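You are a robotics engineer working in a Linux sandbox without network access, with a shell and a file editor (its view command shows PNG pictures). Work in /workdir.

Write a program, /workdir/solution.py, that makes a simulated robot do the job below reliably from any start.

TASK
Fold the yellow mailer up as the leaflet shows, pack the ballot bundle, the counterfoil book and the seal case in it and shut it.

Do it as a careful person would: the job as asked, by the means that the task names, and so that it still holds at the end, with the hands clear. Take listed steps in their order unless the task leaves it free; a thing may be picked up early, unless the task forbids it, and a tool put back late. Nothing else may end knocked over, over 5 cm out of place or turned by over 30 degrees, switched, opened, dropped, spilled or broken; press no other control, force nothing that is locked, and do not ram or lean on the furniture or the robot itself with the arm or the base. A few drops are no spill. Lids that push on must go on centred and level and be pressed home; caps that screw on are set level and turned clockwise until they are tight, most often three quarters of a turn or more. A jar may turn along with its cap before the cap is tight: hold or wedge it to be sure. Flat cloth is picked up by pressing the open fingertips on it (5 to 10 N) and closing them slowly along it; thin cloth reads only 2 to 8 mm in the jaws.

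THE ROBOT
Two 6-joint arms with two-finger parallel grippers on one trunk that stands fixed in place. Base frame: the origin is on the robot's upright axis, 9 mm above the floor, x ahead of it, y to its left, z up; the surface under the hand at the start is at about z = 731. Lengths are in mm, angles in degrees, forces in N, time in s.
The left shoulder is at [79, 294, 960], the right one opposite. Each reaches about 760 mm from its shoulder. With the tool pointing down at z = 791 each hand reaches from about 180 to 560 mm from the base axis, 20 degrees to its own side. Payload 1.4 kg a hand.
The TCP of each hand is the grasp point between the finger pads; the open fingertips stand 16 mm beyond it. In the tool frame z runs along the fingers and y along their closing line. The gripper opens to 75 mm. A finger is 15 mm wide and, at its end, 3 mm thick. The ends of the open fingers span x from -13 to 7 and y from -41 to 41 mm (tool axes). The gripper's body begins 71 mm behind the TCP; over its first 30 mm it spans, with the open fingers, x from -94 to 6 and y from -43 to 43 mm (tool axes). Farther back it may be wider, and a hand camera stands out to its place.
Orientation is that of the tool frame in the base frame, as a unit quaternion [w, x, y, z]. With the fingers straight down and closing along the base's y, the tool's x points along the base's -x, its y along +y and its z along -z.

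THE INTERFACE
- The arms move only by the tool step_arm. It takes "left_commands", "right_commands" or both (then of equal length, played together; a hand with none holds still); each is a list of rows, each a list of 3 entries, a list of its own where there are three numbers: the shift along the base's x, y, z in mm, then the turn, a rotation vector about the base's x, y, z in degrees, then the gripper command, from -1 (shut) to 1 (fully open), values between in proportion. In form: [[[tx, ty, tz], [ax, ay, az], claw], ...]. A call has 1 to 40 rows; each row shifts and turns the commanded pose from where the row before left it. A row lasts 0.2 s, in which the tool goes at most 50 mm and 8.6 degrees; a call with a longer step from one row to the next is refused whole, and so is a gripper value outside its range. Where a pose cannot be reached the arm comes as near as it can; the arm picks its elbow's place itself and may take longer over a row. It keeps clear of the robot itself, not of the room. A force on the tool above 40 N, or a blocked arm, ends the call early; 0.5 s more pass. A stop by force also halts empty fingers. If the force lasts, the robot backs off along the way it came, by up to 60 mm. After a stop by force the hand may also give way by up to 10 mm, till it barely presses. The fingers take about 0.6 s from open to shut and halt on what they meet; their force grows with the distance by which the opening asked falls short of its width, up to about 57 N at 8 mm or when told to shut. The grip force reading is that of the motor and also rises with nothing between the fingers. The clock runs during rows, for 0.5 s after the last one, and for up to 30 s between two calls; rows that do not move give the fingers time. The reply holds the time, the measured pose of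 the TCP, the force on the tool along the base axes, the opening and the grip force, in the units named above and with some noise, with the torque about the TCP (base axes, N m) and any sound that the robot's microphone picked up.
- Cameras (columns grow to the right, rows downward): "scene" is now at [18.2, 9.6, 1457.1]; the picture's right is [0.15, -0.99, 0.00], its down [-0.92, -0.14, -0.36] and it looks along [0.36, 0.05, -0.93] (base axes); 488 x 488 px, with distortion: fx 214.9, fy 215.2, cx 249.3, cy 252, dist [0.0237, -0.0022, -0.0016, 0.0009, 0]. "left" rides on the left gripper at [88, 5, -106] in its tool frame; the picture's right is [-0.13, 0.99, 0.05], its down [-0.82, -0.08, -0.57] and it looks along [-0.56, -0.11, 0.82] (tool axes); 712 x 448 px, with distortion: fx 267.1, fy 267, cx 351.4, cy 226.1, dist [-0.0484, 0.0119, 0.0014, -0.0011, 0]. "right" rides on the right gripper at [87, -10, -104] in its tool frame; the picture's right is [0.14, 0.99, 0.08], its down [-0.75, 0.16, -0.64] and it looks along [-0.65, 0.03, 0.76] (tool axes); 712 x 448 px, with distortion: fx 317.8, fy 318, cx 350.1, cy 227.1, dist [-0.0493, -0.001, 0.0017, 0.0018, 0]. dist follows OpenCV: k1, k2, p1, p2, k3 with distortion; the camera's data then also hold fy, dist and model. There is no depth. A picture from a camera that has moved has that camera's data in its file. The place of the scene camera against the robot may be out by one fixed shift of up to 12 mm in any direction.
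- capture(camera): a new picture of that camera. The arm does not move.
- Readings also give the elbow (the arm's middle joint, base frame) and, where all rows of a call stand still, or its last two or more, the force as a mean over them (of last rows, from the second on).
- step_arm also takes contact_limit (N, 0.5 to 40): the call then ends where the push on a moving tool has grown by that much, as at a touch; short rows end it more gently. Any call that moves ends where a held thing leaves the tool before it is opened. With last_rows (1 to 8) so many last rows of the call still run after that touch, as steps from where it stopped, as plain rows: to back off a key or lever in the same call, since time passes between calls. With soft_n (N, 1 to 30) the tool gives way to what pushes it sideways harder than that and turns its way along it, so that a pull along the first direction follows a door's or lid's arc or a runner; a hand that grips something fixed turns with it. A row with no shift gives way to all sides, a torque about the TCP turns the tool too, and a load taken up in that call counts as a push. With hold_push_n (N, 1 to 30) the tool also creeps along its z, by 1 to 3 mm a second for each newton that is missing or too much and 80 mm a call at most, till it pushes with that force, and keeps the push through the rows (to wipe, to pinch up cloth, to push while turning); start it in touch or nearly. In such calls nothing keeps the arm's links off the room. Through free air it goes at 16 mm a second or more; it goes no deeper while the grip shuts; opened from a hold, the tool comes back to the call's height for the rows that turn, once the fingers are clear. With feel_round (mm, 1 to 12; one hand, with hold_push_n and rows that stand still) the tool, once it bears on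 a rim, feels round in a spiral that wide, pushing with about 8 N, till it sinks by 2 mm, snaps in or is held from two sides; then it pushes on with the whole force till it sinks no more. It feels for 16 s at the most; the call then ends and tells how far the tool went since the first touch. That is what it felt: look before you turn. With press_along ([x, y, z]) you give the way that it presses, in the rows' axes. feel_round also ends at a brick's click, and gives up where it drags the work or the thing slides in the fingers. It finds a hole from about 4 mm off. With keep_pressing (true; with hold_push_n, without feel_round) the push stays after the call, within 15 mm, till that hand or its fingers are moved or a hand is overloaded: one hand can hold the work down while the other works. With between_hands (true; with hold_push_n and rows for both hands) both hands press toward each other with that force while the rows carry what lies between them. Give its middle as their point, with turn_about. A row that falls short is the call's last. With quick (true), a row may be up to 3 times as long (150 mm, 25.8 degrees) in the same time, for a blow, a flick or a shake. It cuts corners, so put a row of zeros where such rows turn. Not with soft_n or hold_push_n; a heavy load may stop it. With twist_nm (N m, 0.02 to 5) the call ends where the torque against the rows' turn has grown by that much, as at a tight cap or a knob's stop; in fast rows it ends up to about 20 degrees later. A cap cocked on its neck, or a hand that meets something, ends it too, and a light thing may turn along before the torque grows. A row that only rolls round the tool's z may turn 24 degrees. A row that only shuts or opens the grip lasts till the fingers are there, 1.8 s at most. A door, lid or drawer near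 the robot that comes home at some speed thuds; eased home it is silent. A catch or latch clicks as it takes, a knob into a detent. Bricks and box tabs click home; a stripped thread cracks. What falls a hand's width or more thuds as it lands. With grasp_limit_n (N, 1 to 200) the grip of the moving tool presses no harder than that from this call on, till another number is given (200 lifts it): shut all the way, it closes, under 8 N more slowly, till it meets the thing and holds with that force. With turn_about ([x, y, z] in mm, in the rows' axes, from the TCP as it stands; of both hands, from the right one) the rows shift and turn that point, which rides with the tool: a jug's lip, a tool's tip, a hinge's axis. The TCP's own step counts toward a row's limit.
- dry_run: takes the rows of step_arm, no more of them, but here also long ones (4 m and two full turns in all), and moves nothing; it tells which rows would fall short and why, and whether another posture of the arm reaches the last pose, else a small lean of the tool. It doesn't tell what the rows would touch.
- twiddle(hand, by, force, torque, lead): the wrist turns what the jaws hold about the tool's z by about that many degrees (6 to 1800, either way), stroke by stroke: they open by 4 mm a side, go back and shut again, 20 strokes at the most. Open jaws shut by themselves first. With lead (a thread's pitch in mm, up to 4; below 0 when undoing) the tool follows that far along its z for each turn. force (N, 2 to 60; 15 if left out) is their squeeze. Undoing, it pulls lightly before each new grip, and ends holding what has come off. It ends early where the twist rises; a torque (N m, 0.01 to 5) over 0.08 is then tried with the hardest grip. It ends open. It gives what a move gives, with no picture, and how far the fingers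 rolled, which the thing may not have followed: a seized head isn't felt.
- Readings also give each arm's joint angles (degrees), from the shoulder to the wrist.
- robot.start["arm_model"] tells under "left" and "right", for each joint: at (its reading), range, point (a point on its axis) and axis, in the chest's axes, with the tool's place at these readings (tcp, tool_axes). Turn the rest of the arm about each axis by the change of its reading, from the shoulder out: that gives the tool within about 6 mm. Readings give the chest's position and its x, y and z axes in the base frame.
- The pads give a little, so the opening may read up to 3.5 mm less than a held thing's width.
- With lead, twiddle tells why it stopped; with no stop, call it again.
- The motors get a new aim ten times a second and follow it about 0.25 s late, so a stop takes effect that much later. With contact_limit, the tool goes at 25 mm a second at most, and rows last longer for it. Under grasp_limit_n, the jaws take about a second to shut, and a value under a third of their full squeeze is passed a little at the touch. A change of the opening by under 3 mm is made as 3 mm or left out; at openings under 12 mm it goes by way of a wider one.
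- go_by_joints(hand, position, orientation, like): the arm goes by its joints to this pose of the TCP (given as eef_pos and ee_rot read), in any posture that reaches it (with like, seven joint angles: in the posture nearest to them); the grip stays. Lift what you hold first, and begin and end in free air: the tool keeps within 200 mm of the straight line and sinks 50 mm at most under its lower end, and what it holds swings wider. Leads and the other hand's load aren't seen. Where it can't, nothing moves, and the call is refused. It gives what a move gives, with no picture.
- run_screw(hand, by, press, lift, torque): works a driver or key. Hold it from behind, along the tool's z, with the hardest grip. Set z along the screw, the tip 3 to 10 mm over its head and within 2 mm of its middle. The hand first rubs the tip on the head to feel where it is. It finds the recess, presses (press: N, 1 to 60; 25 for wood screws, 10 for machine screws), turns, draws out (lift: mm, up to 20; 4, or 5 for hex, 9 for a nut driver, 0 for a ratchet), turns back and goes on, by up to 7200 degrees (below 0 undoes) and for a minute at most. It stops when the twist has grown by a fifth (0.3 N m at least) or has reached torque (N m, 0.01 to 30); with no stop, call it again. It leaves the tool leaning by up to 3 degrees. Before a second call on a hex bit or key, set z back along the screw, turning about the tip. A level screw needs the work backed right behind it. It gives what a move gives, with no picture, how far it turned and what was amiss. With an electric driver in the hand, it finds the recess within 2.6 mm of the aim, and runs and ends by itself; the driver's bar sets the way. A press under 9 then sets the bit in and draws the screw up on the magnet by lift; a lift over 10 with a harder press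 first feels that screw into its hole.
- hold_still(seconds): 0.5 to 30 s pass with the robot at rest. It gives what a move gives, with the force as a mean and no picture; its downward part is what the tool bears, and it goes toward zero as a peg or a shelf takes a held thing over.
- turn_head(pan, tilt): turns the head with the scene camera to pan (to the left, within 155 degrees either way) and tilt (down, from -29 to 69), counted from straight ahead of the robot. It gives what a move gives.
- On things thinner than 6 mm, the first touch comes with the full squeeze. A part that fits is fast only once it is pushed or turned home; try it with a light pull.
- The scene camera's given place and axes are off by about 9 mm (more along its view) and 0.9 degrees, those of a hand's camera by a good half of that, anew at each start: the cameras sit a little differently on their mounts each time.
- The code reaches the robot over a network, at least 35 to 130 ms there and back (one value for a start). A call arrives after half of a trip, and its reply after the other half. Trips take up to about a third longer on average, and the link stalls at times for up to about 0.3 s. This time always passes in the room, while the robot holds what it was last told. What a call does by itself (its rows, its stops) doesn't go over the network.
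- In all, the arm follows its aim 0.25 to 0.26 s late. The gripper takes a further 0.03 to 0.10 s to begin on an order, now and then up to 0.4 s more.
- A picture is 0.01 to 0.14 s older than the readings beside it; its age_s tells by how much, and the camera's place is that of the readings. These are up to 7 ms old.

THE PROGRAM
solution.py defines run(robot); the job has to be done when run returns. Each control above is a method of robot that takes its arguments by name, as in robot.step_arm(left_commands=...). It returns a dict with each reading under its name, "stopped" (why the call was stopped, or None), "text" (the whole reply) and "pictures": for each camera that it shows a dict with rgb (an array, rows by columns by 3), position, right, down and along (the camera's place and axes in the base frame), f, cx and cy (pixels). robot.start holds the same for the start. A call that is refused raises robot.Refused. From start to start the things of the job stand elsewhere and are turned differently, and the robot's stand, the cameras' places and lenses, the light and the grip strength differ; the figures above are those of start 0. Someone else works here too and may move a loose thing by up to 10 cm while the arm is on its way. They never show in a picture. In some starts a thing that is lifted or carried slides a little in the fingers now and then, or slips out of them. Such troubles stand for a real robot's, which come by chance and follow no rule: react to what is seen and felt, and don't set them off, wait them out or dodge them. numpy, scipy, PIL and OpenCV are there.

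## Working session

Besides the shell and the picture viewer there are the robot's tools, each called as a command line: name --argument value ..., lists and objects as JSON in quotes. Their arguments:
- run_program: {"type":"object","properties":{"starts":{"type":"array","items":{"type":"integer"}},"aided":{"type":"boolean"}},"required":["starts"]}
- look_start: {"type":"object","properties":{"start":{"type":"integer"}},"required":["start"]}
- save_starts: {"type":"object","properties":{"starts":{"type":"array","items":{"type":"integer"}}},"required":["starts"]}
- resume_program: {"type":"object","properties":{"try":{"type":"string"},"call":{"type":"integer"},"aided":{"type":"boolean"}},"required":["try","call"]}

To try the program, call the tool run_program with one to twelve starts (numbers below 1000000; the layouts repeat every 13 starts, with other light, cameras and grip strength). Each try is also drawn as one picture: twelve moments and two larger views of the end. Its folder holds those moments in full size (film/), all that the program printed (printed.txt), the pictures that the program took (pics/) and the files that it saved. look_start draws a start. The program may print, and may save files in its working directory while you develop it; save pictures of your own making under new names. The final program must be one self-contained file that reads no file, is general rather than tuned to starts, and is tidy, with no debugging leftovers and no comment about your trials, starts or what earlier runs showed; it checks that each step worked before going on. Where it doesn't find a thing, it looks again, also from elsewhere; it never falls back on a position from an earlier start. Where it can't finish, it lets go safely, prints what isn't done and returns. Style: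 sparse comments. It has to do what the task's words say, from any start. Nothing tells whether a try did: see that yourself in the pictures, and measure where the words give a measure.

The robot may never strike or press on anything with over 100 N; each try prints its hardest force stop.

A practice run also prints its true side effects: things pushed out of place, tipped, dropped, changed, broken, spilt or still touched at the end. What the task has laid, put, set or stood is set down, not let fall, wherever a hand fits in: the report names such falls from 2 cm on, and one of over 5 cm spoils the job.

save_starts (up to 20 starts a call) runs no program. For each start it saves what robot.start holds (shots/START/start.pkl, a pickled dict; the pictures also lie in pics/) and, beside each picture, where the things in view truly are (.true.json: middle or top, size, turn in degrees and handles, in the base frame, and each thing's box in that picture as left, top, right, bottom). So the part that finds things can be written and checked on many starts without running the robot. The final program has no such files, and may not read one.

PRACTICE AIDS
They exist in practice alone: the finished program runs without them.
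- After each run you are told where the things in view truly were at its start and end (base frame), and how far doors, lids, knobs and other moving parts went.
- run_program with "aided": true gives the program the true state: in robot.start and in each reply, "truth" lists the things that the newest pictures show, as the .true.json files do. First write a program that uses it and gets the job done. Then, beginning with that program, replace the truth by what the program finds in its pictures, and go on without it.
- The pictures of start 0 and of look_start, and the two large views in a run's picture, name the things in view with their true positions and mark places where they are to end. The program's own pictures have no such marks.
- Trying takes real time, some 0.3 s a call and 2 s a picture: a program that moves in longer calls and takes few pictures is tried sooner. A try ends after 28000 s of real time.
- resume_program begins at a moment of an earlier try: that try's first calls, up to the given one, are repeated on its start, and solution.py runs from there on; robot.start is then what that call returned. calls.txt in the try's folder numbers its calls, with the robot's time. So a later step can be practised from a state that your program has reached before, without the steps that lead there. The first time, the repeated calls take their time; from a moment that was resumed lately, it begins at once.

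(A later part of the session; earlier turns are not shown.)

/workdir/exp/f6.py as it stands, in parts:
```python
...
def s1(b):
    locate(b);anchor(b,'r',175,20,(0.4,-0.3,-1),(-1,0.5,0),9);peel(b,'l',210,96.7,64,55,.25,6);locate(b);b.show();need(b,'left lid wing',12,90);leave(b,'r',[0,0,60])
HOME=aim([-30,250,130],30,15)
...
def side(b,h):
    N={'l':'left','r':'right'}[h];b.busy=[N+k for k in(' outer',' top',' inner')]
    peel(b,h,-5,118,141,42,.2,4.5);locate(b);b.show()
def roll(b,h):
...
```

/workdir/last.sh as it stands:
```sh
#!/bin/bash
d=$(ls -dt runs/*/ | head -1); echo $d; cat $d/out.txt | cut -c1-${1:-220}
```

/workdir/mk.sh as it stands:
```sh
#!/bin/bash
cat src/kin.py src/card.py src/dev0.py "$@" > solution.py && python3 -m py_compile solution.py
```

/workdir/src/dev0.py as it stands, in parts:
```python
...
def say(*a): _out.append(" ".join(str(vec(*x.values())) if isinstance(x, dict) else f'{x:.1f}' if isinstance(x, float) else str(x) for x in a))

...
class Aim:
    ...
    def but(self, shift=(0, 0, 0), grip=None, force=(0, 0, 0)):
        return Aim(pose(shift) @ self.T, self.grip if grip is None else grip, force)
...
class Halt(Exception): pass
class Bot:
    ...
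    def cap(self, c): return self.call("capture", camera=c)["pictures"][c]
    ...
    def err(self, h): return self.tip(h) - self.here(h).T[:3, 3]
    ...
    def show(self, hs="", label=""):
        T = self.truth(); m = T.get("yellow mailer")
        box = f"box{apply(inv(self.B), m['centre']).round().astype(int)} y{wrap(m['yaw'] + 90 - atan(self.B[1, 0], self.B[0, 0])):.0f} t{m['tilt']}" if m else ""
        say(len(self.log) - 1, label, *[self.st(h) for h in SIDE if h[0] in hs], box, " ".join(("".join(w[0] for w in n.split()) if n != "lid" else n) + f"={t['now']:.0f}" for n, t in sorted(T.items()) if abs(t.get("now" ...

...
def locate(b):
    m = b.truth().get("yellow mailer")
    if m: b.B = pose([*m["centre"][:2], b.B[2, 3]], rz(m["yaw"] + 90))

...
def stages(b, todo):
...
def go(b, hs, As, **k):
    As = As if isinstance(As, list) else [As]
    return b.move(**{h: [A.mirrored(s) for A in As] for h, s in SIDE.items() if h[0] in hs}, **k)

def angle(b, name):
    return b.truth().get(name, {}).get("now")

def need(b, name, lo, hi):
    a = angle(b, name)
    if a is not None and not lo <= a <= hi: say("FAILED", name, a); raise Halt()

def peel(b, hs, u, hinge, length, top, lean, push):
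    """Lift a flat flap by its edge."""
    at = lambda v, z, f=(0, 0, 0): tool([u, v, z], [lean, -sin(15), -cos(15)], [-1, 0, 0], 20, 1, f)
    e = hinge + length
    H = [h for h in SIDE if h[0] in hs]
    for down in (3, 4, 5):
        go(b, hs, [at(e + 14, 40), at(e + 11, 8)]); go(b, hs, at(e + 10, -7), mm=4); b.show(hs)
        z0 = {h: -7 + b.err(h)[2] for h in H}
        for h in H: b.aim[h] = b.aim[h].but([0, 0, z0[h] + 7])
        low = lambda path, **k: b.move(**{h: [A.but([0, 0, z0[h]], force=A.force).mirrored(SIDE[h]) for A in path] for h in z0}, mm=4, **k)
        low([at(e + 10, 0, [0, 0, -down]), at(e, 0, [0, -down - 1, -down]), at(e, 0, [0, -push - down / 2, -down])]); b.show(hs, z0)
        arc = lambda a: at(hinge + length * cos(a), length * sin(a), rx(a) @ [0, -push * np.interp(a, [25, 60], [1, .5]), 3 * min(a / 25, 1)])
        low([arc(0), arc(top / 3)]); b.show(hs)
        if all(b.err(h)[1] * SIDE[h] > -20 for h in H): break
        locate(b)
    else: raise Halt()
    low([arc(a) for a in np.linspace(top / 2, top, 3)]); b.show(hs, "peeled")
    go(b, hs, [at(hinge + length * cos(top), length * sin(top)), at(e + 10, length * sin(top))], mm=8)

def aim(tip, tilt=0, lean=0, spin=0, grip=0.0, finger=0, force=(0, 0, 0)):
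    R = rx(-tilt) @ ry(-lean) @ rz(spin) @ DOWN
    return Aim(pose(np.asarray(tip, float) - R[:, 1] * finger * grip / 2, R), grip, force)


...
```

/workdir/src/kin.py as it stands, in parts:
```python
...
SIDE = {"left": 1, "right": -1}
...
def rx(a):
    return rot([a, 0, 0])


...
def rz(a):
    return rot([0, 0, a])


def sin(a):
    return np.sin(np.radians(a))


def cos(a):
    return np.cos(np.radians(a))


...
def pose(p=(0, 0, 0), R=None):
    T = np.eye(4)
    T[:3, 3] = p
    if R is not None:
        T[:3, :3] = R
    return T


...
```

```bash
cd /workdir && ./last.sh 200
```

```text
runs/045_start0/
-- 5
67  r[ 7.5 -9.6  1.5] e[-7.5 -4.6  0.5] F[-2 -2 18] box[0 0 0] y0 t0 fw=90 lfe=-36 rfe=-36
69  l[216.9 113.3  -1.4] e[ 0.4  7.3 -4. ] F[ 2  2 -1] box[0 0 0] y0 t0 fw=90 llw=44 rfe=-36
70 30 l[196.3 110.5  67.7] e[-0.1  4.5 -7.3] F[ 4  1 -3] box[0 0 0] y0 t0 bw=24 fw=90 llw=32 lid=8 rfe=-36
71 60 l[139.8 110.4 123.9] e[-1.7  4.4 -6. ] F[ 2  1 -4] box[0 0 0] y0 t0 bw=56 fw=90 llw=31 lid=8 rfe=-36
72 88 l[ 77.6 110.7 147. ] e[ 5.9  4.7 -3. ] F[ 6  3 -1] box[0 0 0] y0 t0 bw=82 fw=90 llw=40 lid=5 rfe=-36
74  l[205.9 108.3  48.3] e[-1.6  2.3 -3. ] F[-1  0  2] box[0 0 0] y0 t0 bw=32 llw=23 rfe=-36
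77  r[   0.5 -192.2   -1.3] e[-9.5 -2.2 -2.3] F[-1 -3 21] box[0 0 0] y0 t0 bw=32 fw=90 llw=23 rfe=-36
79  l[-6.5 66.9 90.6] e[-2.2  1.9 -6.5] F[1 0 2] box[0 0 0] y0 t0 fw=90 lfe=-36 llw=23 lid=6 rfe=-36
80  l[21.  45.4 47.8] e[-9.7 -4.6  2. ] F[-2  0  7] box[0 0 0] y0 t0 bw=137 fw=90 lbe=-2 llw=23 lid=2 rbe=-2 rfe=-36
81 142 l[17.3 46.2 44.8] e[-5.9 -3.8  5.9] F[2 1 9] box[0 0 0] y0 t0 bw=140 fw=90 lbe=-6 llw=23 lid=2 rbe=-6 rfe=-36
83 152 l[11.5 46.6 39.1] e[-5.7 -3.4  8.3] F[ 4  0 14] box[0 0 0] y0 t0 bw=145 fw=90 lbe=-17 llw=23 lid=2 rbe=-17 rfe=-36
84 158 l[ 7.  45.5 34. ] e[-7.2 -4.5  8.5] F[ 2  0 20] box[0 0 0] y0 t0 bw=148 fw=90 lbe=-24 llw=23 lid=2 rbe=-24 rfe=-36
85  l[ 7.  45.5 34. ] e[-7.2 -4.5  8.5] F[ 2  0 20] box[0 0 0] y0 t0 bw=148 fw=90 lbe=-25 llw=23 lid=2 rbe=-25 rfe=-36
86  l[102.7  65.8  87.8] e[-1.8  0.8 -4.8] F[-1  0  0] box[0 0 0] y0 t0 bw=83 lbe=-11 llw=22 lid=1 rbe=-11 rfe=-36
89 == mark t=185 box[0 0 0] y0 t0 lfe=-36 llw=22 rbe=-11 rfe=-36
-- 6
94 slid box[-8  1  0] y0 t0 lfe=-36 llw=22 rbe=-11 rfe=-36
101 == mark t=203 box[0 0 0] y0 t0 bw=81 fw=90 lfe=-36 llw=22 lid=1 rbe=-11 rfe=-36
-- 7
103  l[ 19.5 109.   30.6] e[-4.5 -2.  -1.4] F[1 1 0] box[0 0 0] y0 t0 bw=84 fw=90 lbe=89 lfe=-36 llw=22 rbe=-11 rfe=-36
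104  l[52.8 67.2 34.2] e[4.8 2.4 2.2] F[-1  1  2] box[0 0 0] y0 t0 bw=68 fw=90 lbe=149 llw=22 lid=1 rbe=-11 rfe=-36
106  box[0 0 0] y0 t0 bw=68 fw=90 lbe=79 lfe=-36 rbe=-11 rfe=-36
108  l[-26.5 110.9  27.5] e[-2.5 -0.1 -4.5] F[-2  0  1] box[0 0 0] y0 t0 bw=68 fw=90 lbe=79 lfe=91 rbe=-11 rfe=-36
109  l[-60.9  64.2  31. ] e[-13.   -0.6  -1. ] F[ 3  0 -1] box[0 0 0] y0 t0 bw=68 fw=82 lbe=79 lfe=172 rbe=-11 rfe=-36
111  box[0 0 0] y0 t0 bw=68 fw=82 lbe=79 lfe=92 rbe=-11 rfe=-36
112 == mark t=236 box[0 0 0] y0 t0 bw=68 fw=82 lbe=79 lfe=92 rbe=-11 rfe=-36
-- 8
114  l[-10.5 260.3  -0.6] e[-5.5  1.   3.8] F[-2  1  8] box[0 0 0] y0 t0 bw=68 fw=82 lbe=79 lfe=92 rbe=-11 rfe=-36
115 [-3.2] l[-10.7 257.3  -0.6] e[-5.7  7.9 -0. ] F[-2  9 12] box[0 0 0] y0 t0 bw=68 fw=82 lbe=79 lfe=92 rbe=-11 rfe=-36
116  l[ -7.4 226.9  37. ] e[ -2.4 -18.3   3.5] F[0 0 0] box[0 0 0] y0 t0 bw=68 fw=82 lbe=79 lfe=92 rbe=-11 rfe=-36
117 peeled l[ -6.2 192.6  98.4] e[ -1.2 -20.5   4.6] F[ 0  0 -1] box[0 0 0] y0 t0 bw=68 fw=82 lbe=79 lfe=92 rbe=-11 rfe=-36
118  box[0 0 0] y0 t0 bw=68 fw=82 lfe=92 rbe=-11 rfe=-36
119 == mark t=251 box[0 0 0] y0 t0 bw=68 fw=82 lfe=92 rbe=-11 rfe=-36
-- 9
121  l[-10.7 232.7   0.3] e[-2.7  0.7 -2.7] F[0 1 0] box[0 0 0] y0 t0 bw=68 fw=82 lbe=79 lfe=92 rbe=-11 rfe=-36
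122  l[-10.2  97.5 125.2] e[-2.2 -3.   1.7] F[ 2  0 -3] box[0 0 0] y0 t0 bw=68 fw=82 lbe=79 lfe=92 llw=22 rbe=-11 rfe=-36
123  l[-22.6  67.9  70. ] e[-14.6   7.2 -18.2] F[-2  1  0] box[0 0 0] y0 t0 bw=68 fw=82 lbe=79 lfe=92 llw=22 rbe=-11 rfe=-36
124  l[-8.9 70.  67.4] e[-0.9 -9.6  5.7] F[-2 -1  8] box[0 0 0] y0 t0 bw=68 fw=92 lbe=79 lfe=66 llw=22 rbe=-11 rfe=-36
127 61.4 l[ 1.1 73.3 55.2] e[ 9.1 -9.8  8.3] F[ 0 -1  6] box[0 0 0] y0 t0 bw=68 fw=92 lbe=79 lfe=66 llw=22 rbe=-11 rfe=-36
128 47.5 l[ 3.  79.5 41.8] e[11.  -8.7  7. ] F[0 0 5] box[0 0 0] y0 t0 bw=68 fw=92 lbe=79 lfe=66 llw=22 rbe=-11 rfe=-36
129 29.0 l[-13.8 101.7  18.2] e[-5.8  5.3 -8.3] F[1 1 1] box[0 0 0] y0 t0 bw=68 fw=86 lbe=79 lfe=33 rbe=-11 rfe=-36
130 11.5 l[-17.9 109.1  13.2] e[ -9.9   4.6 -10.8] F[-2  2  1] box[0 0 0] y0 t0 bw=68 fw=82 lbe=79 lfe=35 rbe=-11 rfe=-36
131 0.0 l[-14.5 107.5  15.2] e[-6.5  3.  -8.8] F[1 0 0] box[0 0 0] y0 t0 bw=68 fw=82 lbe=79 lfe=45 rbe=-11 rfe=-36
132  l[-12.8 106.1  16. ] e[-4.8  1.6 -8. ] F[0 1 0] box[0 0 0] y0 t0 bw=68 fw=82 lbe=79 lfe=36 rbe=-11 rfe=-36
135  box[0 0 0] y0 t0 bw=68 fw=82 lbe=79 lfe=62 rbe=-11 rfe=-36
136 == mark t=278 box[0 0 0] y0 t0 bw=68 fw=82 lbe=79 lfe=62 rbe=-11 rfe=-36
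wall 199
```

```bash
cd /workdir && cat > exp/p1.py <<'E'
def trial(b,tilt,lean,push,speed,down=1.5,u=-5,e=258.7,length=150,H=22):
    at=lambda v,z,f=(0,0,0):aim([u,v,z],tilt,lean,0,20,1,f)
    go(b,'l',[at(e+13,20),at(e+11,6)]);go(b,'l',at(e+10,-6),mm=4)
    z0=-6+b.err('left')[2];b.aim['left']=b.aim['left'].but([0,0,z0+6]);e0=b.err('left')
    arc=lambda z:at(e-length+np.sqrt(length**2-z*z),z0+z,[0,-push,min(z/20,1)*1.0])
    go(b,'l',[at(e+10,z0,[0,0,-down]),at(e,z0,[0,-down-1,-down]),at(e,z0,[0,-push-down/2,-down])],mm=4);e1=b.err('left');F=np.round(b.last['left_ft_force'])
    go(b,'l',[arc(0),arc(6)],mm=speed);e2=b.err('left')
    go(b,'l',[arc(H)],mm=4);e3=b.err('left')
    say(tilt,lean,push,speed,down,e0,e1,F,e2,e3,'OK' if e3[1]>-9 else 'slip',angle(b,'left outer wall'))
    go(b,'l',[arc(H).but(),at(e+13,H)],mm=10);locate(b)
def main(b):
    b.B=pose([376.4,-17.4,732.7],rz(-7.6))
    def many():
        for tilt in(5,15,28,40):
            for lean in(0,11):
                for push,speed in((4.5,4),(4.5,1),(8,4),(8,1)): trial(b,tilt,lean,push,speed)
    stages(b,[lambda:0]*8+[many])
E
./mk.sh exp/f6.py exp/p1.py
```

```text
(no output)
```

resume_program --try "045_start0" --call 112 --aided true

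```text
start 0: the program ran to its end; ended at 537 s after 193 calls; force stops 0; side effects: returns is still touched; picture: runs/046_start0/film.png
truly, at the start (base frame, mm): yellow mailer middle [376.0, -17.0, 733.0], turned -98.0 degrees; ballot bundle middle [529.0, 334.0, 739.0], turned 98.0 degrees; yellow mailer inside top [380.0, -18.0, 734.0], turned -98.0 degrees; counterfoil book middle [549.0, -268.0, 739.0], turned 46.0 degrees; seal case middle [283.0, 393.0, 739.0], turned 85.0 degrees; yellow mailer left inner wall middle [406.0, 205.0, 733.0], turned to 0.0 degrees (shut 90.0, open 0.0); yellow mailer left wall top middle [401.0, 166.0, 733.0], turned to 0.0 degrees (shut 90.0, open 0.0); yellow mailer left front ear middle [294.0, 130.0, 733.0], turned to -0.0 degrees (shut 90.0, open 0.0); yellow mailer left outer wall middle [396.0, 126.0, 733.0], turned to 0.0 degrees (shut 90.0, open 0.0); yellow mailer left back ear middle [495.0, 103.0, 733.0], turned to 0.0 degrees (shut 90.0, open 0.0); yellow mailer front wall middle [275.0, -4.0, 733.0], turned to 0.0 degrees (shut 90.0, open 0.0); yellow mailer right inner wall middle [347.0, -240.0, 733.0], turned to 0.0 degrees (shut 90.0, open 0.0); yellow mailer right wall top middle [352.0, -201.0, 733.0], turned to 0.0 degrees (shut 90.0, open 0.0); yellow mailer back wall middle [479.0, -31.0, 733.0], turned to 0.0 degrees (shut 90.0, open 0.0); yellow mailer left lid wing middle [596.0, 79.0, 733.0], turned to 0.0 degrees (shut 90.0, open 0.0); yellow mailer right outer wall middle [357.0, -161.0, 733.0], turned to -0.0 degrees (shut 90.0, open 0.0)
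truly, at the end (base frame, mm): yellow mailer middle [389.0, 0.0, 733.0], turned -90.0 degrees; ballot bundle middle [529.0, 334.0, 739.0], turned 98.0 degrees; yellow mailer inside top [393.0, 0.0, 734.0], turned -90.0 degrees; counterfoil book middle [549.0, -268.0, 739.0], turned 46.0 degrees; seal case middle [283.0, 393.0, 739.0], turned 85.0 degrees; yellow mailer left inner wall middle [389.0, 224.0, 733.0], turned to 0.6 degrees (shut 90.0, open 0.0); yellow mailer front wall middle [317.0, 0.0, 769.0], turned to 81.8 degrees (shut 90.0, open 0.0); yellow mailer left wall top middle [389.0, 185.0, 733.0], turned to 0.4 degrees (shut 90.0, open 0.0); yellow mailer right outer wall middle [389.0, -145.0, 733.0], turned to 0.0 degrees (shut 90.0, open 0.0); yellow mailer back wall middle [469.0, 0.0, 767.0], turned to 67.8 degrees (shut 90.0, open 0.0); yellow mailer right front ear middle [300.0, -130.0, 765.0], turned to -35.4 degrees (shut 90.0, open 0.0); yellow mailer right back ear middle [474.0, -135.0, 763.0], turned to -10.9 degrees (shut 90.0, open 0.0); yellow mailer left outer wall middle [389.0, 145.0, 733.0], turned to -0.0 degrees (shut 90.0, open 0.0); yellow mailer right wall top middle [389.0, -185.0, 733.0], turned to -0.1 degrees (shut 90.0, open 0.0); yellow mailer left front ear middle [347.0, 104.0, 772.0], turned to 92.0 degrees (shut 90.0, open 0.0); yellow mailer left back ear middle [441.0, 110.0, 777.0], turned to 79.1 degrees (shut 90.0, open 0.0)
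truly, parts that move: yellow mailer left inner wall turns from 90 (shut) to 0 (open) degrees: 0 at the start, 0 to 8.2 on the way, 0.6 at the end; yellow mailer left wall top turns from 90 (shut) to 0 (open) degrees: 0 at the start, -0.1 to 8 on the way, 0.4 at the end; yellow mailer left front ear turns from 90 (shut) to 0 (open) degrees: -0 at the start, -35.5 to 171.9 on the way, 92 at the end; yellow mailer left outer wall turns from 90 (shut) to 0 (open) degrees: 0 at the start, 0 to 4.4 on the way, -0 at the end; yellow mailer left back ear turns from 90 (shut) to 0 (open) degrees: 0 at the start, -24.7 to 149.3 on the way, 79.1 at the end; yellow mailer front wall turns from 90 (shut) to 0 (open) degrees: 0 at the start, 0 to 90.5 on the way, 81.8 at the end; yellow mailer right inner wall turns from 90 (shut) to 0 (open) degrees: 0 at the start, 0 to 0.4 on the way, 0.1 at the end; yellow mailer right wall top turns from 90 (shut) to 0 (open) degrees: 0 at the start, -0.3 to 0 on the way, -0.1 at the end
```

```bash
cd /workdir && ./last.sh 200
```

```text
runs/046_start0/
-- 8
5 0 4.5 4 1.5 [-4.   1.2  0. ] [-2.9 -1.6  0.4] [-2.  5.  6.] [-2.7 -1.3 -2.7] [-2.2 -1.1 -0.4] OK 4.3
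5 0 4.5 1 1.5 [-5.3  2.5  0. ] [-3.5 -1.7  0.4] [-0.  6.  5.] [-3.4 -1.2 -2.8] [-3.2 -1.2 -0.2] OK 4.1
5 0 8 4 1.5 [-5.5  3.8  0. ] [-3.7 -3.   0.2] [-1.  9.  5.] [-3.7 -2.7 -3.8] [-3.4 -3.1  0.2] OK 2.1
5 0 8 1 1.5 [-6.1  3.   0. ] [-5.3 -3.   0.4] [-1.  9.  6.] [-4.9 -2.6 -2.8] [-4.4 -2.8 -0. ] OK 2.2
5 11 4.5 4 1.5 [-6.2  1.8  0. ] [-4.9 -0.9  1. ] [-2.  4.  4.] [-4.2 -1.2 -2.7] [-3.7 -1.4 -0.5] OK 4.2
5 11 4.5 1 1.5 [-6.   1.6  0. ] [-5.5  3.   0.8] [-2.  5.  9.] [-4.2 -1.2 -2.9] [-4.  -1.6 -0.7] OK 3.8
5 11 8 4 1.5 [-9.9  2.4  0. ] [-7.8 -3.   0.8] [-2.  8.  7.] [-7.3 -2.8 -3.4] [-7.1 -3.1 -1. ] OK 1.5
5 11 8 1 1.5 [-7.6  2.   0. ] [-6.6 -3.1  0.9] [-2.  9.  6.] [-5.7 -2.7 -2.4] [-5.6 -3.1 -1.1] OK 1.8
15 0 4.5 4 1.5 [-9.4  0.   0. ] [-8.4 -1.6  0.6] [-1.  7.  8.] [-8.4 -1.4 -3.1] [-7.9 -0.9 -0.8] OK 4.3
15 0 4.5 1 1.5 [-7.   1.6  0. ] [-5.9 -1.5  1. ] [-1.  6.  4.] [-5.9 -1.6 -2.2] [-5.1 -1.5 -0.5] OK 4.0
15 0 8 4 1.5 [-5.1  0.5  0. ] [-4.4 -2.8  0.5] [-0. 10.  8.] [-4.6 -2.6 -2.6] [-3.8 -3.4  1. ] OK 2.1
15 0 8 1 1.5 [-5.8  0.5  0. ] [-5.7 -2.9  0.9] [0. 9. 9.] [-5.8 -2.7 -2.5] [-5.6 -3.   0.5] OK 2.1
15 11 4.5 4 1.5 [-7.7  0.7  0. ] [-7.9  7.8  0.1] [-1.  9. 12.] [-7.9 -1.  -3.4] [-7.8 -0.7 -2.5] OK 3.6
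15 11 4.5 1 1.5 [-6.7  1.4  0. ] [-6.3  9.   0.2] [-2. 10. 12.] [-6.1 -0.9 -3.9] [-5.6 -0.6 -1.7] OK 4.4
15 11 8 4 1.5 [-10.    0.9   0. ] [-9.3 -2.8  0.5] [-2. 10.  9.] [-8.7 -2.8 -4.2] [-8.5 -3.  -0.8] OK 2.4
15 11 8 1 1.5 [-7.2 -0.4  0. ] [-7.3 -2.2  0.5] [-2. 10. 12.] [-7.1 -2.  -3. ] [-6.2 -2.3 -1.3] OK 2.0
28 0 4.5 4 1.5 [-7.4 -0.1  0. ] [-5.2 -0.7  0.3] [0. 7. 3.] [-6.  -0.6 -3.2] [-6.  -0.7 -0.9] OK 3.3
28 0 4.5 1 1.5 [-5.9  0.9  0. ] [-4.4 -0.8  0.8] [1. 8. 4.] [-5.6 -0.5 -3.5] [-5.3 -1.  -0.3] OK 3.3
28 0 8 4 1.5 [-4.9 -0.3  0. ] [-4.7 -1.9  1.5] [1. 9. 4.] [-4.9 -1.6 -2.4] [-5.  -2.1 -0.3] OK 1.7
28 0 8 1 1.5 [-9.4  0.   0. ] [-7.3 -1.6  1.2] [-0. 10.  5.] [-7.5 -1.8 -0.8] [-7.3 -2.7  2.1] OK 1.7
28 11 4.5 4 1.5 [-8.8 -0.   0. ] [-8.4 -0.1  0.8] [-0.  8.  6.] [-8.2  0.1 -2.4] [-7.5  0.  -1.5] OK 3.7
28 11 4.5 1 1.5 [-8.7  1.3  0. ] [-8.9 -0.   0.8] [-1.  8.  7.] [-9.   0.1 -4.5] [-8.3  0.3 -2.4] OK 3.7
28 11 8 4 1.5 [-8.8  0.2  0. ] [-8.4 -0.9  1.2] [-1.  9.  4.] [-8.3 -1.1 -2.3] [-7.9 -1.3 -1.5] OK 1.7
28 11 8 1 1.5 [-9.   0.1  0. ] [-8.1 -1.   1.1] [-0. 10.  5.] [-8.2 -1.1 -2.8] [-7.5 -1.1 -0.8] OK 2.0
40 0 4.5 4 1.5 [-9.5 -1.4  0. ] [-7.9 -0.5  1.1] [0. 7. 2.] [-8.  -0.4 -3. ] [-10.8 -18.6   6.4] slip -0.0
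40 0 4.5 1 1.5 [-5.1  1.1  0. ] [-4.6 -0.4  1.1] [0. 7. 2.] [-4.9 -0.4 -2.8] [-4.8 -0.5 -0.7] OK 3.4
40 0 8 4 1.5 [-4.   0.6  0. ] [-4.  -1.6  1.7] [0. 8. 3.] [-4.  -1.4 -3.2] [-12.2 -28.3  11.3] slip 0.0
40 0 8 1 1.5 [-8.1  0.2  0. ] [-5.7 -1.4  1.8] [ 2. 10.  3.] [-5.8 -1.3 -3.7] [-14.5 -30.7  12.2] slip -0.0
40 11 4.5 4 1.5 [-9.2 -1.1  0. ] [-7.1  0.5  1. ] [-1.  7.  3.] [-7.7  0.5 -3. ] [-7.7  0.2 -2.6] OK 2.3
40 11 4.5 1 1.5 [-5.9 -0.2  0. ] [-5.6  0.4  1. ] [-1.  7.  4.] [-6.4  0.3 -3.4] [-5.7  0.2 -3.1] OK 2.5
40 11 8 4 1.5 [-7.2  0.   0. ] [-6.6 -0.7  1.2] [-0. 11.  4.] [-7.  -1.  -3.4] [-6.7 -1.4 -1.3] OK -0.0
40 11 8 1 1.5 [-6.8  0.9  0. ] [-6.  -0.5  1.5] [ 0. 11.  3.] [-6.8 -0.9 -1.2] [-6.6 -2.  -0.5] OK -0.0
305 == mark t=537 box[0 0 0] y0 t0 bw=68 fw=82 lbe=79 lfe=92 liw=1 rbe=-11 rfe=-35
wall 397
```

```bash
cd /workdir && python3 - <<'E'
s=open('src/dev0.py').read()
s=s.replace("for down in (3, 4, 5):","for down in (1.5, 1, 2.5):").replace("low([arc(0), arc(top / 3)])","low([arc(0), arc(0), arc(top / 3)])").replace("b.err(h)[1] * SIDE[h] > -20","b.err(h)[1] * SIDE[h] > -11")
s=s.replace("[lean, -sin(15), -cos(15)]","[lean, -sin(20), -cos(20)]")
open('src/dev0.py','w').write(s)
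s=open('exp/f6.py').read()
s=s.replace("peel(b,h,-5,118,141,42,.2,4.5);locate(b);b.show()","peel(b,h,0,128,131,45,.1,4.5);locate(b);b.cap(N);b.show()")
open('exp/f6.py','w').write(s)
E
./mk.sh exp/f6.py
```

```text
(no output)
```

resume_program --try "045_start0" --call 112 --aided true

```text
start 0: the program ran to its end; ended at 278 s after 25 calls; force stops 0; side effects: returns is still touched; picture: runs/047_start0/film.png
truly, at the start (base frame, mm): yellow mailer middle [376.0, -17.0, 733.0], turned -98.0 degrees; ballot bundle middle [529.0, 334.0, 739.0], turned 98.0 degrees; yellow mailer inside top [380.0, -18.0, 734.0], turned -98.0 degrees; counterfoil book middle [549.0, -268.0, 739.0], turned 46.0 degrees; seal case middle [283.0, 393.0, 739.0], turned 85.0 degrees; yellow mailer left inner wall middle [406.0, 205.0, 733.0], turned to 0.0 degrees (shut 90.0, open 0.0); yellow mailer left wall top middle [401.0, 166.0, 733.0], turned to 0.0 degrees (shut 90.0, open 0.0); yellow mailer left front ear middle [294.0, 130.0, 733.0], turned to -0.0 degrees (shut 90.0, open 0.0); yellow mailer left outer wall middle [396.0, 126.0, 733.0], turned to 0.0 degrees (shut 90.0, open 0.0); yellow mailer left back ear middle [495.0, 103.0, 733.0], turned to 0.0 degrees (shut 90.0, open 0.0); yellow mailer front wall middle [275.0, -4.0, 733.0], turned to 0.0 degrees (shut 90.0, open 0.0); yellow mailer right inner wall middle [347.0, -240.0, 733.0], turned to 0.0 degrees (shut 90.0, open 0.0); yellow mailer right wall top middle [352.0, -201.0, 733.0], turned to 0.0 degrees (shut 90.0, open 0.0); yellow mailer back wall middle [479.0, -31.0, 733.0], turned to 0.0 degrees (shut 90.0, open 0.0); yellow mailer left lid wing middle [596.0, 79.0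, 733.0], turned to 0.0 degrees (shut 90.0, open 0.0); yellow mailer right outer wall middle [357.0, -161.0, 733.0], turned to -0.0 degrees (shut 90.0, open 0.0)
truly, at the end (base frame, mm): yellow mailer middle [389.0, -1.0, 733.0], turned -91.0 degrees; ballot bundle middle [529.0, 334.0, 739.0], turned 98.0 degrees; yellow mailer inside top [393.0, -1.0, 734.0], turned -91.0 degrees; seal case middle [283.0, 393.0, 739.0], turned 85.0 degrees; yellow mailer front wall middle [318.0, 1.0, 769.0], turned to 81.8 degrees (shut 90.0, open 0.0); yellow mailer right outer wall middle [386.0, -146.0, 733.0], turned to 0.0 degrees (shut 90.0, open 0.0); yellow mailer back wall middle [470.0, -3.0, 767.0], turned to 67.9 degrees (shut 90.0, open 0.0); yellow mailer right front ear middle [298.0, -128.0, 765.0], turned to -35.5 degrees (shut 90.0, open 0.0); yellow mailer right back ear middle [471.0, -137.0, 763.0], turned to -11.0 degrees (shut 90.0, open 0.0); yellow mailer right wall top middle [385.0, -186.0, 733.0], turned to -0.1 degrees (shut 90.0, open 0.0); yellow mailer left inner wall middle [394.0, 223.0, 734.0], turned to -1.6 degrees (shut 90.0, open 0.0); yellow mailer left wall top middle [393.0, 184.0, 733.0], turned to 3.0 degrees (shut 90.0, open 0.0); yellow mailer left front ear middle [346.0, 121.0, 771.0], turned to 57.6 degrees (shut 90.0, open 0.0); yellow mailer right inner wall middle [384.0, -225.0, 733.0], turned to 0.1 degrees (shut 90.0, open 0.0); yellow mailer left back ear middle [444.0, 109.0, 777.0], turned to 79.2 degrees (shut 90.0, open 0.0); yellow mailer lid middle [507.0, -3.0, 861.0], turned to 0.5 degrees (shut 90.0, open 0.0)
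truly, parts that move: yellow mailer left inner wall turns from 90 (shut) to 0 (open) degrees: 0 at the start, -2.3 to 7.2 on the way, -1.6 at the end; yellow mailer left wall top turns from 90 (shut) to 0 (open) degrees: 0 at the start, -0.1 to 7.6 on the way, 3 at the end; yellow mailer left front ear turns from 90 (shut) to 0 (open) degrees: -0 at the start, -0 to 92.1 on the way, 57.6 at the end; yellow mailer left outer wall turns from 90 (shut) to 0 (open) degrees: 0 at the start, 0 to 5.3 on the way, -0 at the end; yellow mailer left back ear turns from 90 (shut) to 0 (open) degrees: 0 at the start, 0 to 79.2 on the way, 79.2 at the end; yellow mailer front wall turns from 90 (shut) to 0 (open) degrees: 0 at the start, 0 to 92.2 on the way, 81.8 at the end; yellow mailer right inner wall turns from 90 (shut) to 0 (open) degrees: 0 at the start, 0 to 0.1 on the way, 0.1 at the end; yellow mailer right wall top turns from 90 (shut) to 0 (open) degrees: 0 at the start, -0.1 to 0 on the way, -0.1 at the end
```

```bash
cd /workdir && ./last.sh 200; python3 sheet.py 047_start0 3 0.6
```

```text
runs/047_start0/
-- 8
114  l[ -5.3 260.7  -0.2] e[-5.3  1.1  3.4] F[-1  1  6] box[0 0 0] y0 t0 bw=68 fw=82 lbe=79 lfe=92 rbe=-11 rfe=-36
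115 [-3.6] l[ -4.9 248.6   0.3] e[-4.9 -1.   0.5] F[-1  5  4] box[0 0 0] y0 t0 bw=68 fw=82 lbe=79 lfe=92 rbe=-11 rfe=-36
116  l[ -4.3 243.8  33.4] e[-4.3 -1.4 -0.3] F[0 5 0] box[0 0 0] y0 t0 bw=68 fw=82 lbe=79 lfe=92 liw=7 low=5 lwt=8 rbe=-11 rfe=-36
117 peeled l[ -3.3 195.9  94.7] e[ -3.3 -15.3   2.2] F[-1  1 -2] box[0 0 0] y0 t0 bw=68 fw=82 lbe=79 lfe=92 liw=-2 lwt=3 rbe=-11 rfe=-36
119  box[0 0 0] y0 t0 bw=68 fw=82 lfe=92 liw=-2 lwt=3 rbe=-11 rfe=-36
120 == mark t=251 box[0 0 0] y0 t0 bw=68 fw=82 lfe=92 liw=-2 lwt=3 rbe=-11 rfe=-36
-- 9
122  l[ -4.9 256.3   0. ] e[ 3.1 24.3 -3. ] F[-4 11  5] box[ 2 -2  0] y-1 t0 bw=68 fw=82 lfe=92 liw=-2 lwt=2 rbe=-11 rfe=-36
123  l[-11.5  98.9 125.5] e[-3.5 -1.5  2. ] F[ 0  1 -1] box[ 2 -2  0] y-1 t0 bw=68 fw=82 lbe=79 lfe=92 llw=22 lwt=3 rbe=-11 rfe=-36
124  l[-23.9  68.4  69.4] e[-15.9   7.7 -18.7] F[-2  1 -1] box[ 2 -2  0] y-1 t0 bw=68 fw=82 lbe=79 lfe=92 llw=22 lwt=3 rbe=-11 rfe=-36
125  l[-7.9 69.7 69.2] e[ 0.1 -9.9  7.4] F[-4  1  9] box[ 2 -2  0] y-1 t0 bw=68 fw=92 lbe=79 lfe=67 llw=22 lwt=3 rbe=-11 rfe=-36
128 61.2 l[-0.1 70.  59.4] e[  7.9 -13.1  12.5] F[-1 -1  8] box[ 2 -2  0] y-1 t0 bw=68 fw=92 lbe=79 lfe=67 llw=22 lwt=3 rbe=-11 rfe=-36
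129 48.2 l[ 4.8 76.5 44.8] e[ 12.8 -11.7  10. ] F[ 0 -1  6] box[ 2 -2  0] y-1 t0 bw=68 fw=92 lbe=79 lfe=66 liw=-2 llw=22 lwt=3 rbe=-11 rfe=-36
130 28.8 l[-1.5 93.9 29.2] e[ 6.5 -2.5  2.7] F[-1  1  2] box[ 2 -2  0] y-1 t0 bw=68 fw=91 lbe=79 lfe=46 liw=-2 llw=22 lwt=3 rbe=-11 rfe=-36
131 11.3 l[-18.2 109.3  13.8] e[-10.2   4.8 -10.2] F[0 0 0] box[ 2 -2  0] y-1 t0 bw=68 fw=82 lbe=79 lfe=28 liw=-2 llw=22 lwt=3 rbe=-11 rfe=-36
132 0.0 l[-13.7 106.7  16.4] e[-5.7  2.2 -7.6] F[0 1 0] box[ 2 -2  0] y-1 t0 bw=68 fw=82 lbe=79 lfe=42 liw=-2 llw=22 lwt=3 rbe=-11 rfe=-36
133  l[-13.5 106.4  16.4] e[-5.5  1.9 -7.6] F[0 0 0] box[ 2 -2  0] y-1 t0 bw=68 fw=82 lbe=79 lfe=30 liw=-2 llw=22 lwt=3 rbe=-11 rfe=-36
136  box[ 2 -2  0] y-1 t0 bw=68 fw=82 lbe=79 lfe=58 liw=-2 lwt=3 rbe=-11 rfe=-36
137 == mark t=278 box[ 2 -2  0] y-1 t0 bw=68 fw=82 lbe=79 lfe=58 liw=-2 lwt=3 rbe=-11 rfe=-36
wall 57
runs/047_start0 (538, 1281, 3)
```

View /workdir/tmp/a.png

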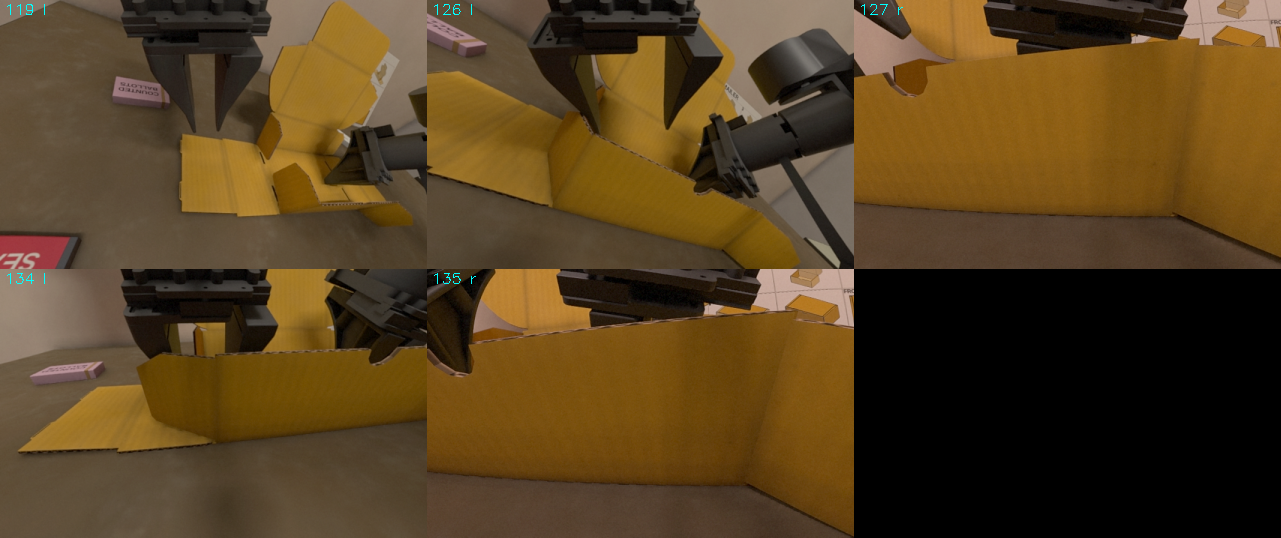

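```bash
cd /workdir && python3 - <<'E'
s=open('src/dev0.py').read()
a=s.index('def peel(');e=s.index('def aim(')
s=s[:a]+'''def peel(b, h, u, hinge, length, top, lean, push, lift=3, follow=1.0):
    """Lift a flat flap by its edge."""
    H = "left" if h == "l" else "right"
    e = hinge + length
    for down in (1.5, 1, 2.5):
        z0 = 0
        at = lambda v, z, f=(0, 0, 0), a=0: aim([u, v, z + z0], 12 - a * follow, lean, 0, 20, 1, f)
        go(b, h, [at(e + 14, 40), at(e + 11, 8)]); go(b, h, at(e + 10, -7), mm=4); b.show(h)
        z0 = -7 + b.err(H)[2]
        b.aim[H] = b.aim[H].but([0, 0, z0 + 7])
        go(b, h, [at(e + 10, 0, [0, 0, -down]), at(e, 0, [0, -down - 1, -down]), at(e, 0, [0, -push - down / 2, -down])], mm=4); b.show(h, z0)
        arc = lambda a: at(hinge + length * cos(a), length * sin(a), rx(-a) @ [0, -push * np.interp(a, [25, 60], [1, .7]), lift * min(a / 40, 1)], a)
        go(b, h, [arc(0), arc(0), arc(top / 3)], mm=4); b.show(h)
        if b.err(H)[1] * SIDE[H] > -11: break
        locate(b)
    else: raise Halt()
    for a in np.linspace(top / 2, top, 3): go(b, h, arc(a), mm=4); b.show(h, "peeled")
    go(b, h, [arc(top).but(), arc(top).but([20, 20, 20])], mm=8)

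'''+s[e:]
open('src/dev0.py','w').write(s)
s=open('exp/f6.py').read()
s=s.replace("peel(b,h,0,128,131,45,.1,4.5);locate(b);b.cap(N);b.show()","peel(b,h,0,140,119,48,5,4,1);locate(b);b.cap(N);b.show();need(b,N+' outer wall',3,90)").replace("64,55,.25,6","64,55,14,6")
open('exp/f6.py','w').write(s)
E
python3 -c "
exec(open('/workdir/src/kin.py').read()); print(rx(30)@[0,-1,0], rx(-30)@[0,-1,0])"
./mk.sh exp/f6.py;python3 fake.py 138
```

```text
[ 0.        -0.8660254 -0.5      ] [ 0.        -0.8660254  0.5      ]
call 145 left {'plate/left wing': -1, 'finger/left wing': 7, 'motor/left wing': 10}
call 146 left {'finger/left wing': -1, 'plate/left wing': -1, 'motor/left wing': 2}
call 147 left {'finger/left wing': -1, 'plate/left wing': -1, 'motor/left wing': -1}
call 150 left {'finger/left wing': 7, 'plate/left wing': -1, 'motor/left wing': 3}
call 154 left {'tip/left front ear': -1, 'finger/left front ear': -1}
call 157 left {'tip/left front ear': 5}
call 158 left {'tip/left front ear': 8}
call 159 left {'tip/left front ear': 9}
call 160 left {'tip/left front ear': -1, 'finger/left front ear': 0, 'finger/left back ear': 4, 'tip/left back ear': 6}
call 161 left {'tip/left front ear': -1, 'finger/left front ear': -1, 'tip/left back ear': 6, 'finger/left back ear': 3}
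call 162 left {'tip/left front ear': 4, 'finger/left front ear': 5, 'tip/left back ear': 8, 'finger/left back ear': 7}
!! reach 19 left [ 26.8  85.1  13.8  82.3 122.1  25.4] -17
!! reach 20 left [ 30.8  87.4  13.8  91.2 133.4  32.2] -53
!! reach 21 left [ 28.1  85.3  13.8  90.7 133.9  28.5] -58
!! reach 27 left [ 28.1  85.3  13.8  90.7 133.9  28.5] -58
time 278 calls 166
```

```bash
cd /workdir && python3 - <<'E'
s=open('src/dev0.py').read()
s=s.replace("rx(-a) @ [0, -push","rx(a) @ [0, -push").replace("12 - a * follow, lean, 0","12 - a * follow, lean + a * follow * .6, 0")
open('src/dev0.py','w').write(s)
s=open('exp/f6.py').read()
s=s.replace("peel(b,h,0,140,119,48,5,4,1)","peel(b,h,-5,140,119,45,8,4,1,.7)").replace("64,55,14,6","64,55,14,6,3,0")
open('exp/f6.py','w').write(s)
E
sed -i 's/arc(top).but(\[20, 20, 20\])/arc(top).but([0, 30, 5])/' src/dev0.py
./mk.sh exp/f6.py;python3 fake.py 138
```

```text
call 145 left {'finger/left wing': 10}
call 153 left {'tip/left front ear': -1, 'finger/left front ear': -1}
call 156 left {'tip/left front ear': 5}
call 157 left {'tip/left front ear': 8}
call 158 left {'tip/left front ear': 9}
call 159 left {'tip/left front ear': -1, 'finger/left front ear': 0, 'finger/left back ear': 4, 'tip/left back ear': 6}
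call 160 left {'tip/left front ear': -1, 'finger/left front ear': -1, 'tip/left back ear': 6, 'finger/left back ear': 3}
call 161 left {'tip/left front ear': 4, 'finger/left front ear': 5, 'tip/left back ear': 8, 'finger/left back ear': 7}

time 275 calls 165
```

resume_program --try "045_start0" --call 112 --aided true

```text
start 0: the program ran to its end; ended at 250 s after 12 calls; force stops 0; side effects: returns is still touched; picture: runs/048_start0/film.png
truly, at the start (base frame, mm): yellow mailer middle [376.0, -17.0, 733.0], turned -98.0 degrees; ballot bundle middle [529.0, 334.0, 739.0], turned 98.0 degrees; yellow mailer inside top [380.0, -18.0, 734.0], turned -98.0 degrees; counterfoil book middle [549.0, -268.0, 739.0], turned 46.0 degrees; seal case middle [283.0, 393.0, 739.0], turned 85.0 degrees; yellow mailer left inner wall middle [406.0, 205.0, 733.0], turned to 0.0 degrees (shut 90.0, open 0.0); yellow mailer left wall top middle [401.0, 166.0, 733.0], turned to 0.0 degrees (shut 90.0, open 0.0); yellow mailer left front ear middle [294.0, 130.0, 733.0], turned to -0.0 degrees (shut 90.0, open 0.0); yellow mailer left outer wall middle [396.0, 126.0, 733.0], turned to 0.0 degrees (shut 90.0, open 0.0); yellow mailer left back ear middle [495.0, 103.0, 733.0], turned to 0.0 degrees (shut 90.0, open 0.0); yellow mailer front wall middle [275.0, -4.0, 733.0], turned to 0.0 degrees (shut 90.0, open 0.0); yellow mailer right inner wall middle [347.0, -240.0, 733.0], turned to 0.0 degrees (shut 90.0, open 0.0); yellow mailer right wall top middle [352.0, -201.0, 733.0], turned to 0.0 degrees (shut 90.0, open 0.0); yellow mailer back wall middle [479.0, -31.0, 733.0], turned to 0.0 degrees (shut 90.0, open 0.0); yellow mailer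 left lid wing middle [596.0, 79.0, 733.0], turned to 0.0 degrees (shut 90.0, open 0.0); yellow mailer right outer wall middle [357.0, -161.0, 733.0], turned to -0.0 degrees (shut 90.0, open 0.0)
truly, at the end (base frame, mm): yellow mailer middle [387.0, 1.0, 733.0], turned -90.0 degrees; ballot bundle middle [529.0, 334.0, 739.0], turned 98.0 degrees; yellow mailer inside top [391.0, 1.0, 734.0], turned -90.0 degrees; seal case middle [283.0, 393.0, 739.0], turned 85.0 degrees; yellow mailer front wall middle [315.0, 1.0, 769.0], turned to 81.8 degrees (shut 90.0, open 0.0); yellow mailer left inner wall middle [388.0, 225.0, 734.0], turned to -1.6 degrees (shut 90.0, open 0.0); yellow mailer right outer wall middle [387.0, -144.0, 733.0], turned to 0.0 degrees (shut 90.0, open 0.0); yellow mailer back wall middle [467.0, 1.0, 767.0], turned to 67.8 degrees (shut 90.0, open 0.0); yellow mailer right front ear middle [298.0, -128.0, 765.0], turned to -35.5 degrees (shut 90.0, open 0.0); yellow mailer left wall top middle [388.0, 186.0, 733.0], turned to 2.6 degrees (shut 90.0, open 0.0); yellow mailer right back ear middle [472.0, -134.0, 763.0], turned to -11.0 degrees (shut 90.0, open 0.0); yellow mailer left outer wall middle [388.0, 146.0, 733.0], turned to 0.1 degrees (shut 90.0, open 0.0); yellow mailer right wall top middle [386.0, -184.0, 733.0], turned to -0.1 degrees (shut 90.0, open 0.0); yellow mailer left front ear middle [346.0, 105.0, 772.0], turned to 92.1 degrees (shut 90.0, open 0.0); yellow mailer left back ear middle [440.0, 111.0, 777.0], turned to 79.2 degrees (shut 90.0, open 0.0); yellow mailer left lid wing middle [496.0, 123.0, 865.0], turned to 21.7 degrees (shut 90.0, open 0.0)
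truly, parts that move: yellow mailer left inner wall turns from 90 (shut) to 0 (open) degrees: 0 at the start, -1.6 to 12.2 on the way, -1.6 at the end; yellow mailer left wall top turns from 90 (shut) to 0 (open) degrees: 0 at the start, -0.1 to 12.9 on the way, 2.6 at the end; yellow mailer left front ear turns from 90 (shut) to 0 (open) degrees: -0 at the start, -0 to 92.1 on the way, 92.1 at the end; yellow mailer left outer wall turns from 90 (shut) to 0 (open) degrees: 0 at the start, 0 to 11.6 on the way, 0.1 at the end; yellow mailer left back ear turns from 90 (shut) to 0 (open) degrees: 0 at the start, 0 to 79.2 on the way, 79.2 at the end; yellow mailer front wall turns from 90 (shut) to 0 (open) degrees: 0 at the start, 0 to 81.8 on the way, 81.8 at the end; yellow mailer right inner wall turns from 90 (shut) to 0 (open) degrees: 0 at the start, 0 to 0.1 on the way, 0.1 at the end; yellow mailer right wall top turns from 90 (shut) to 0 (open) degrees: 0 at the start, -0.1 to 0 on the way, -0.1 at the end
```

```bash
cd /workdir && ./last.sh 200; python3 sheet.py 048_start0 3 0.6
```

```text
runs/048_start0/
-- 8
114  l[ -9.9 260.9  -1.6] e[-4.9  1.6  3.3] F[-2  1  7] box[0 0 0] y0 t0 bw=68 fw=82 lbe=79 lfe=92 rbe=-11 rfe=-36
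115 -3.7 l[-10.1 258.2  -1.8] e[-5.1  9.  -0.2] F[-1  8 13] box[0 0 0] y0 t0 bw=68 fw=82 lbe=79 lfe=92 rbe=-11 rfe=-36
116  l[ -8.4 244.4  24.6] e[-3.4 -0.6 -2.8] F[ 3  5 -1] box[0 0 0] y0 t0 bw=68 fw=82 lbe=79 lfe=92 liw=5 low=5 lwt=5 rbe=-11 rfe=-36
117 peeled l[ -8.3 240.   38. ] e[-3.3 -0.  -3.2] F[1 5 0] box[0 0 0] y0 t0 bw=68 fw=82 lbe=79 lfe=92 liw=8 low=7 lwt=8 rbe=-11 rfe=-36
118 peeled l[ -8.6 230.1  57.4] e[-3.6  1.  -3.1] F[1 4 0] box[0 0 0] y0 t0 bw=68 fw=82 lbe=79 lfe=92 liw=12 low=12 lwt=13 rbe=-11 rfe=-36
119 peeled l[ -7.  201.7  72.9] e[ -2.  -13.1  -4.2] F[0 0 0] box[0 0 0] y0 t0 bw=68 fw=82 lbe=79 lfe=92 liw=-2 lwt=3 rbe=-11 rfe=-36
121  box[0 0 0] y0 t0 bw=68 fw=82 lbe=79 lfe=92 liw=-2 llw=22 lwt=3 rbe=-11 rfe=-36
FAILED left outer wall 0.1
124 HALT l[ -7.3 244.4  80.4] e[-2.3 -0.3 -1.8] F[ 1 -1  0] r[ -9.2 -43.9   1.5] e[-9.2 -1.9  0.5] F[-2 -4 25] box[0 0 0] y0 t0 bw=68 fw=82 lbe=79 lfe=92 liw=-2 llw=22 lwt=3 rbe=-11 rfe=-36
wall 20
runs/048_start0 (538, 1281, 3)
```

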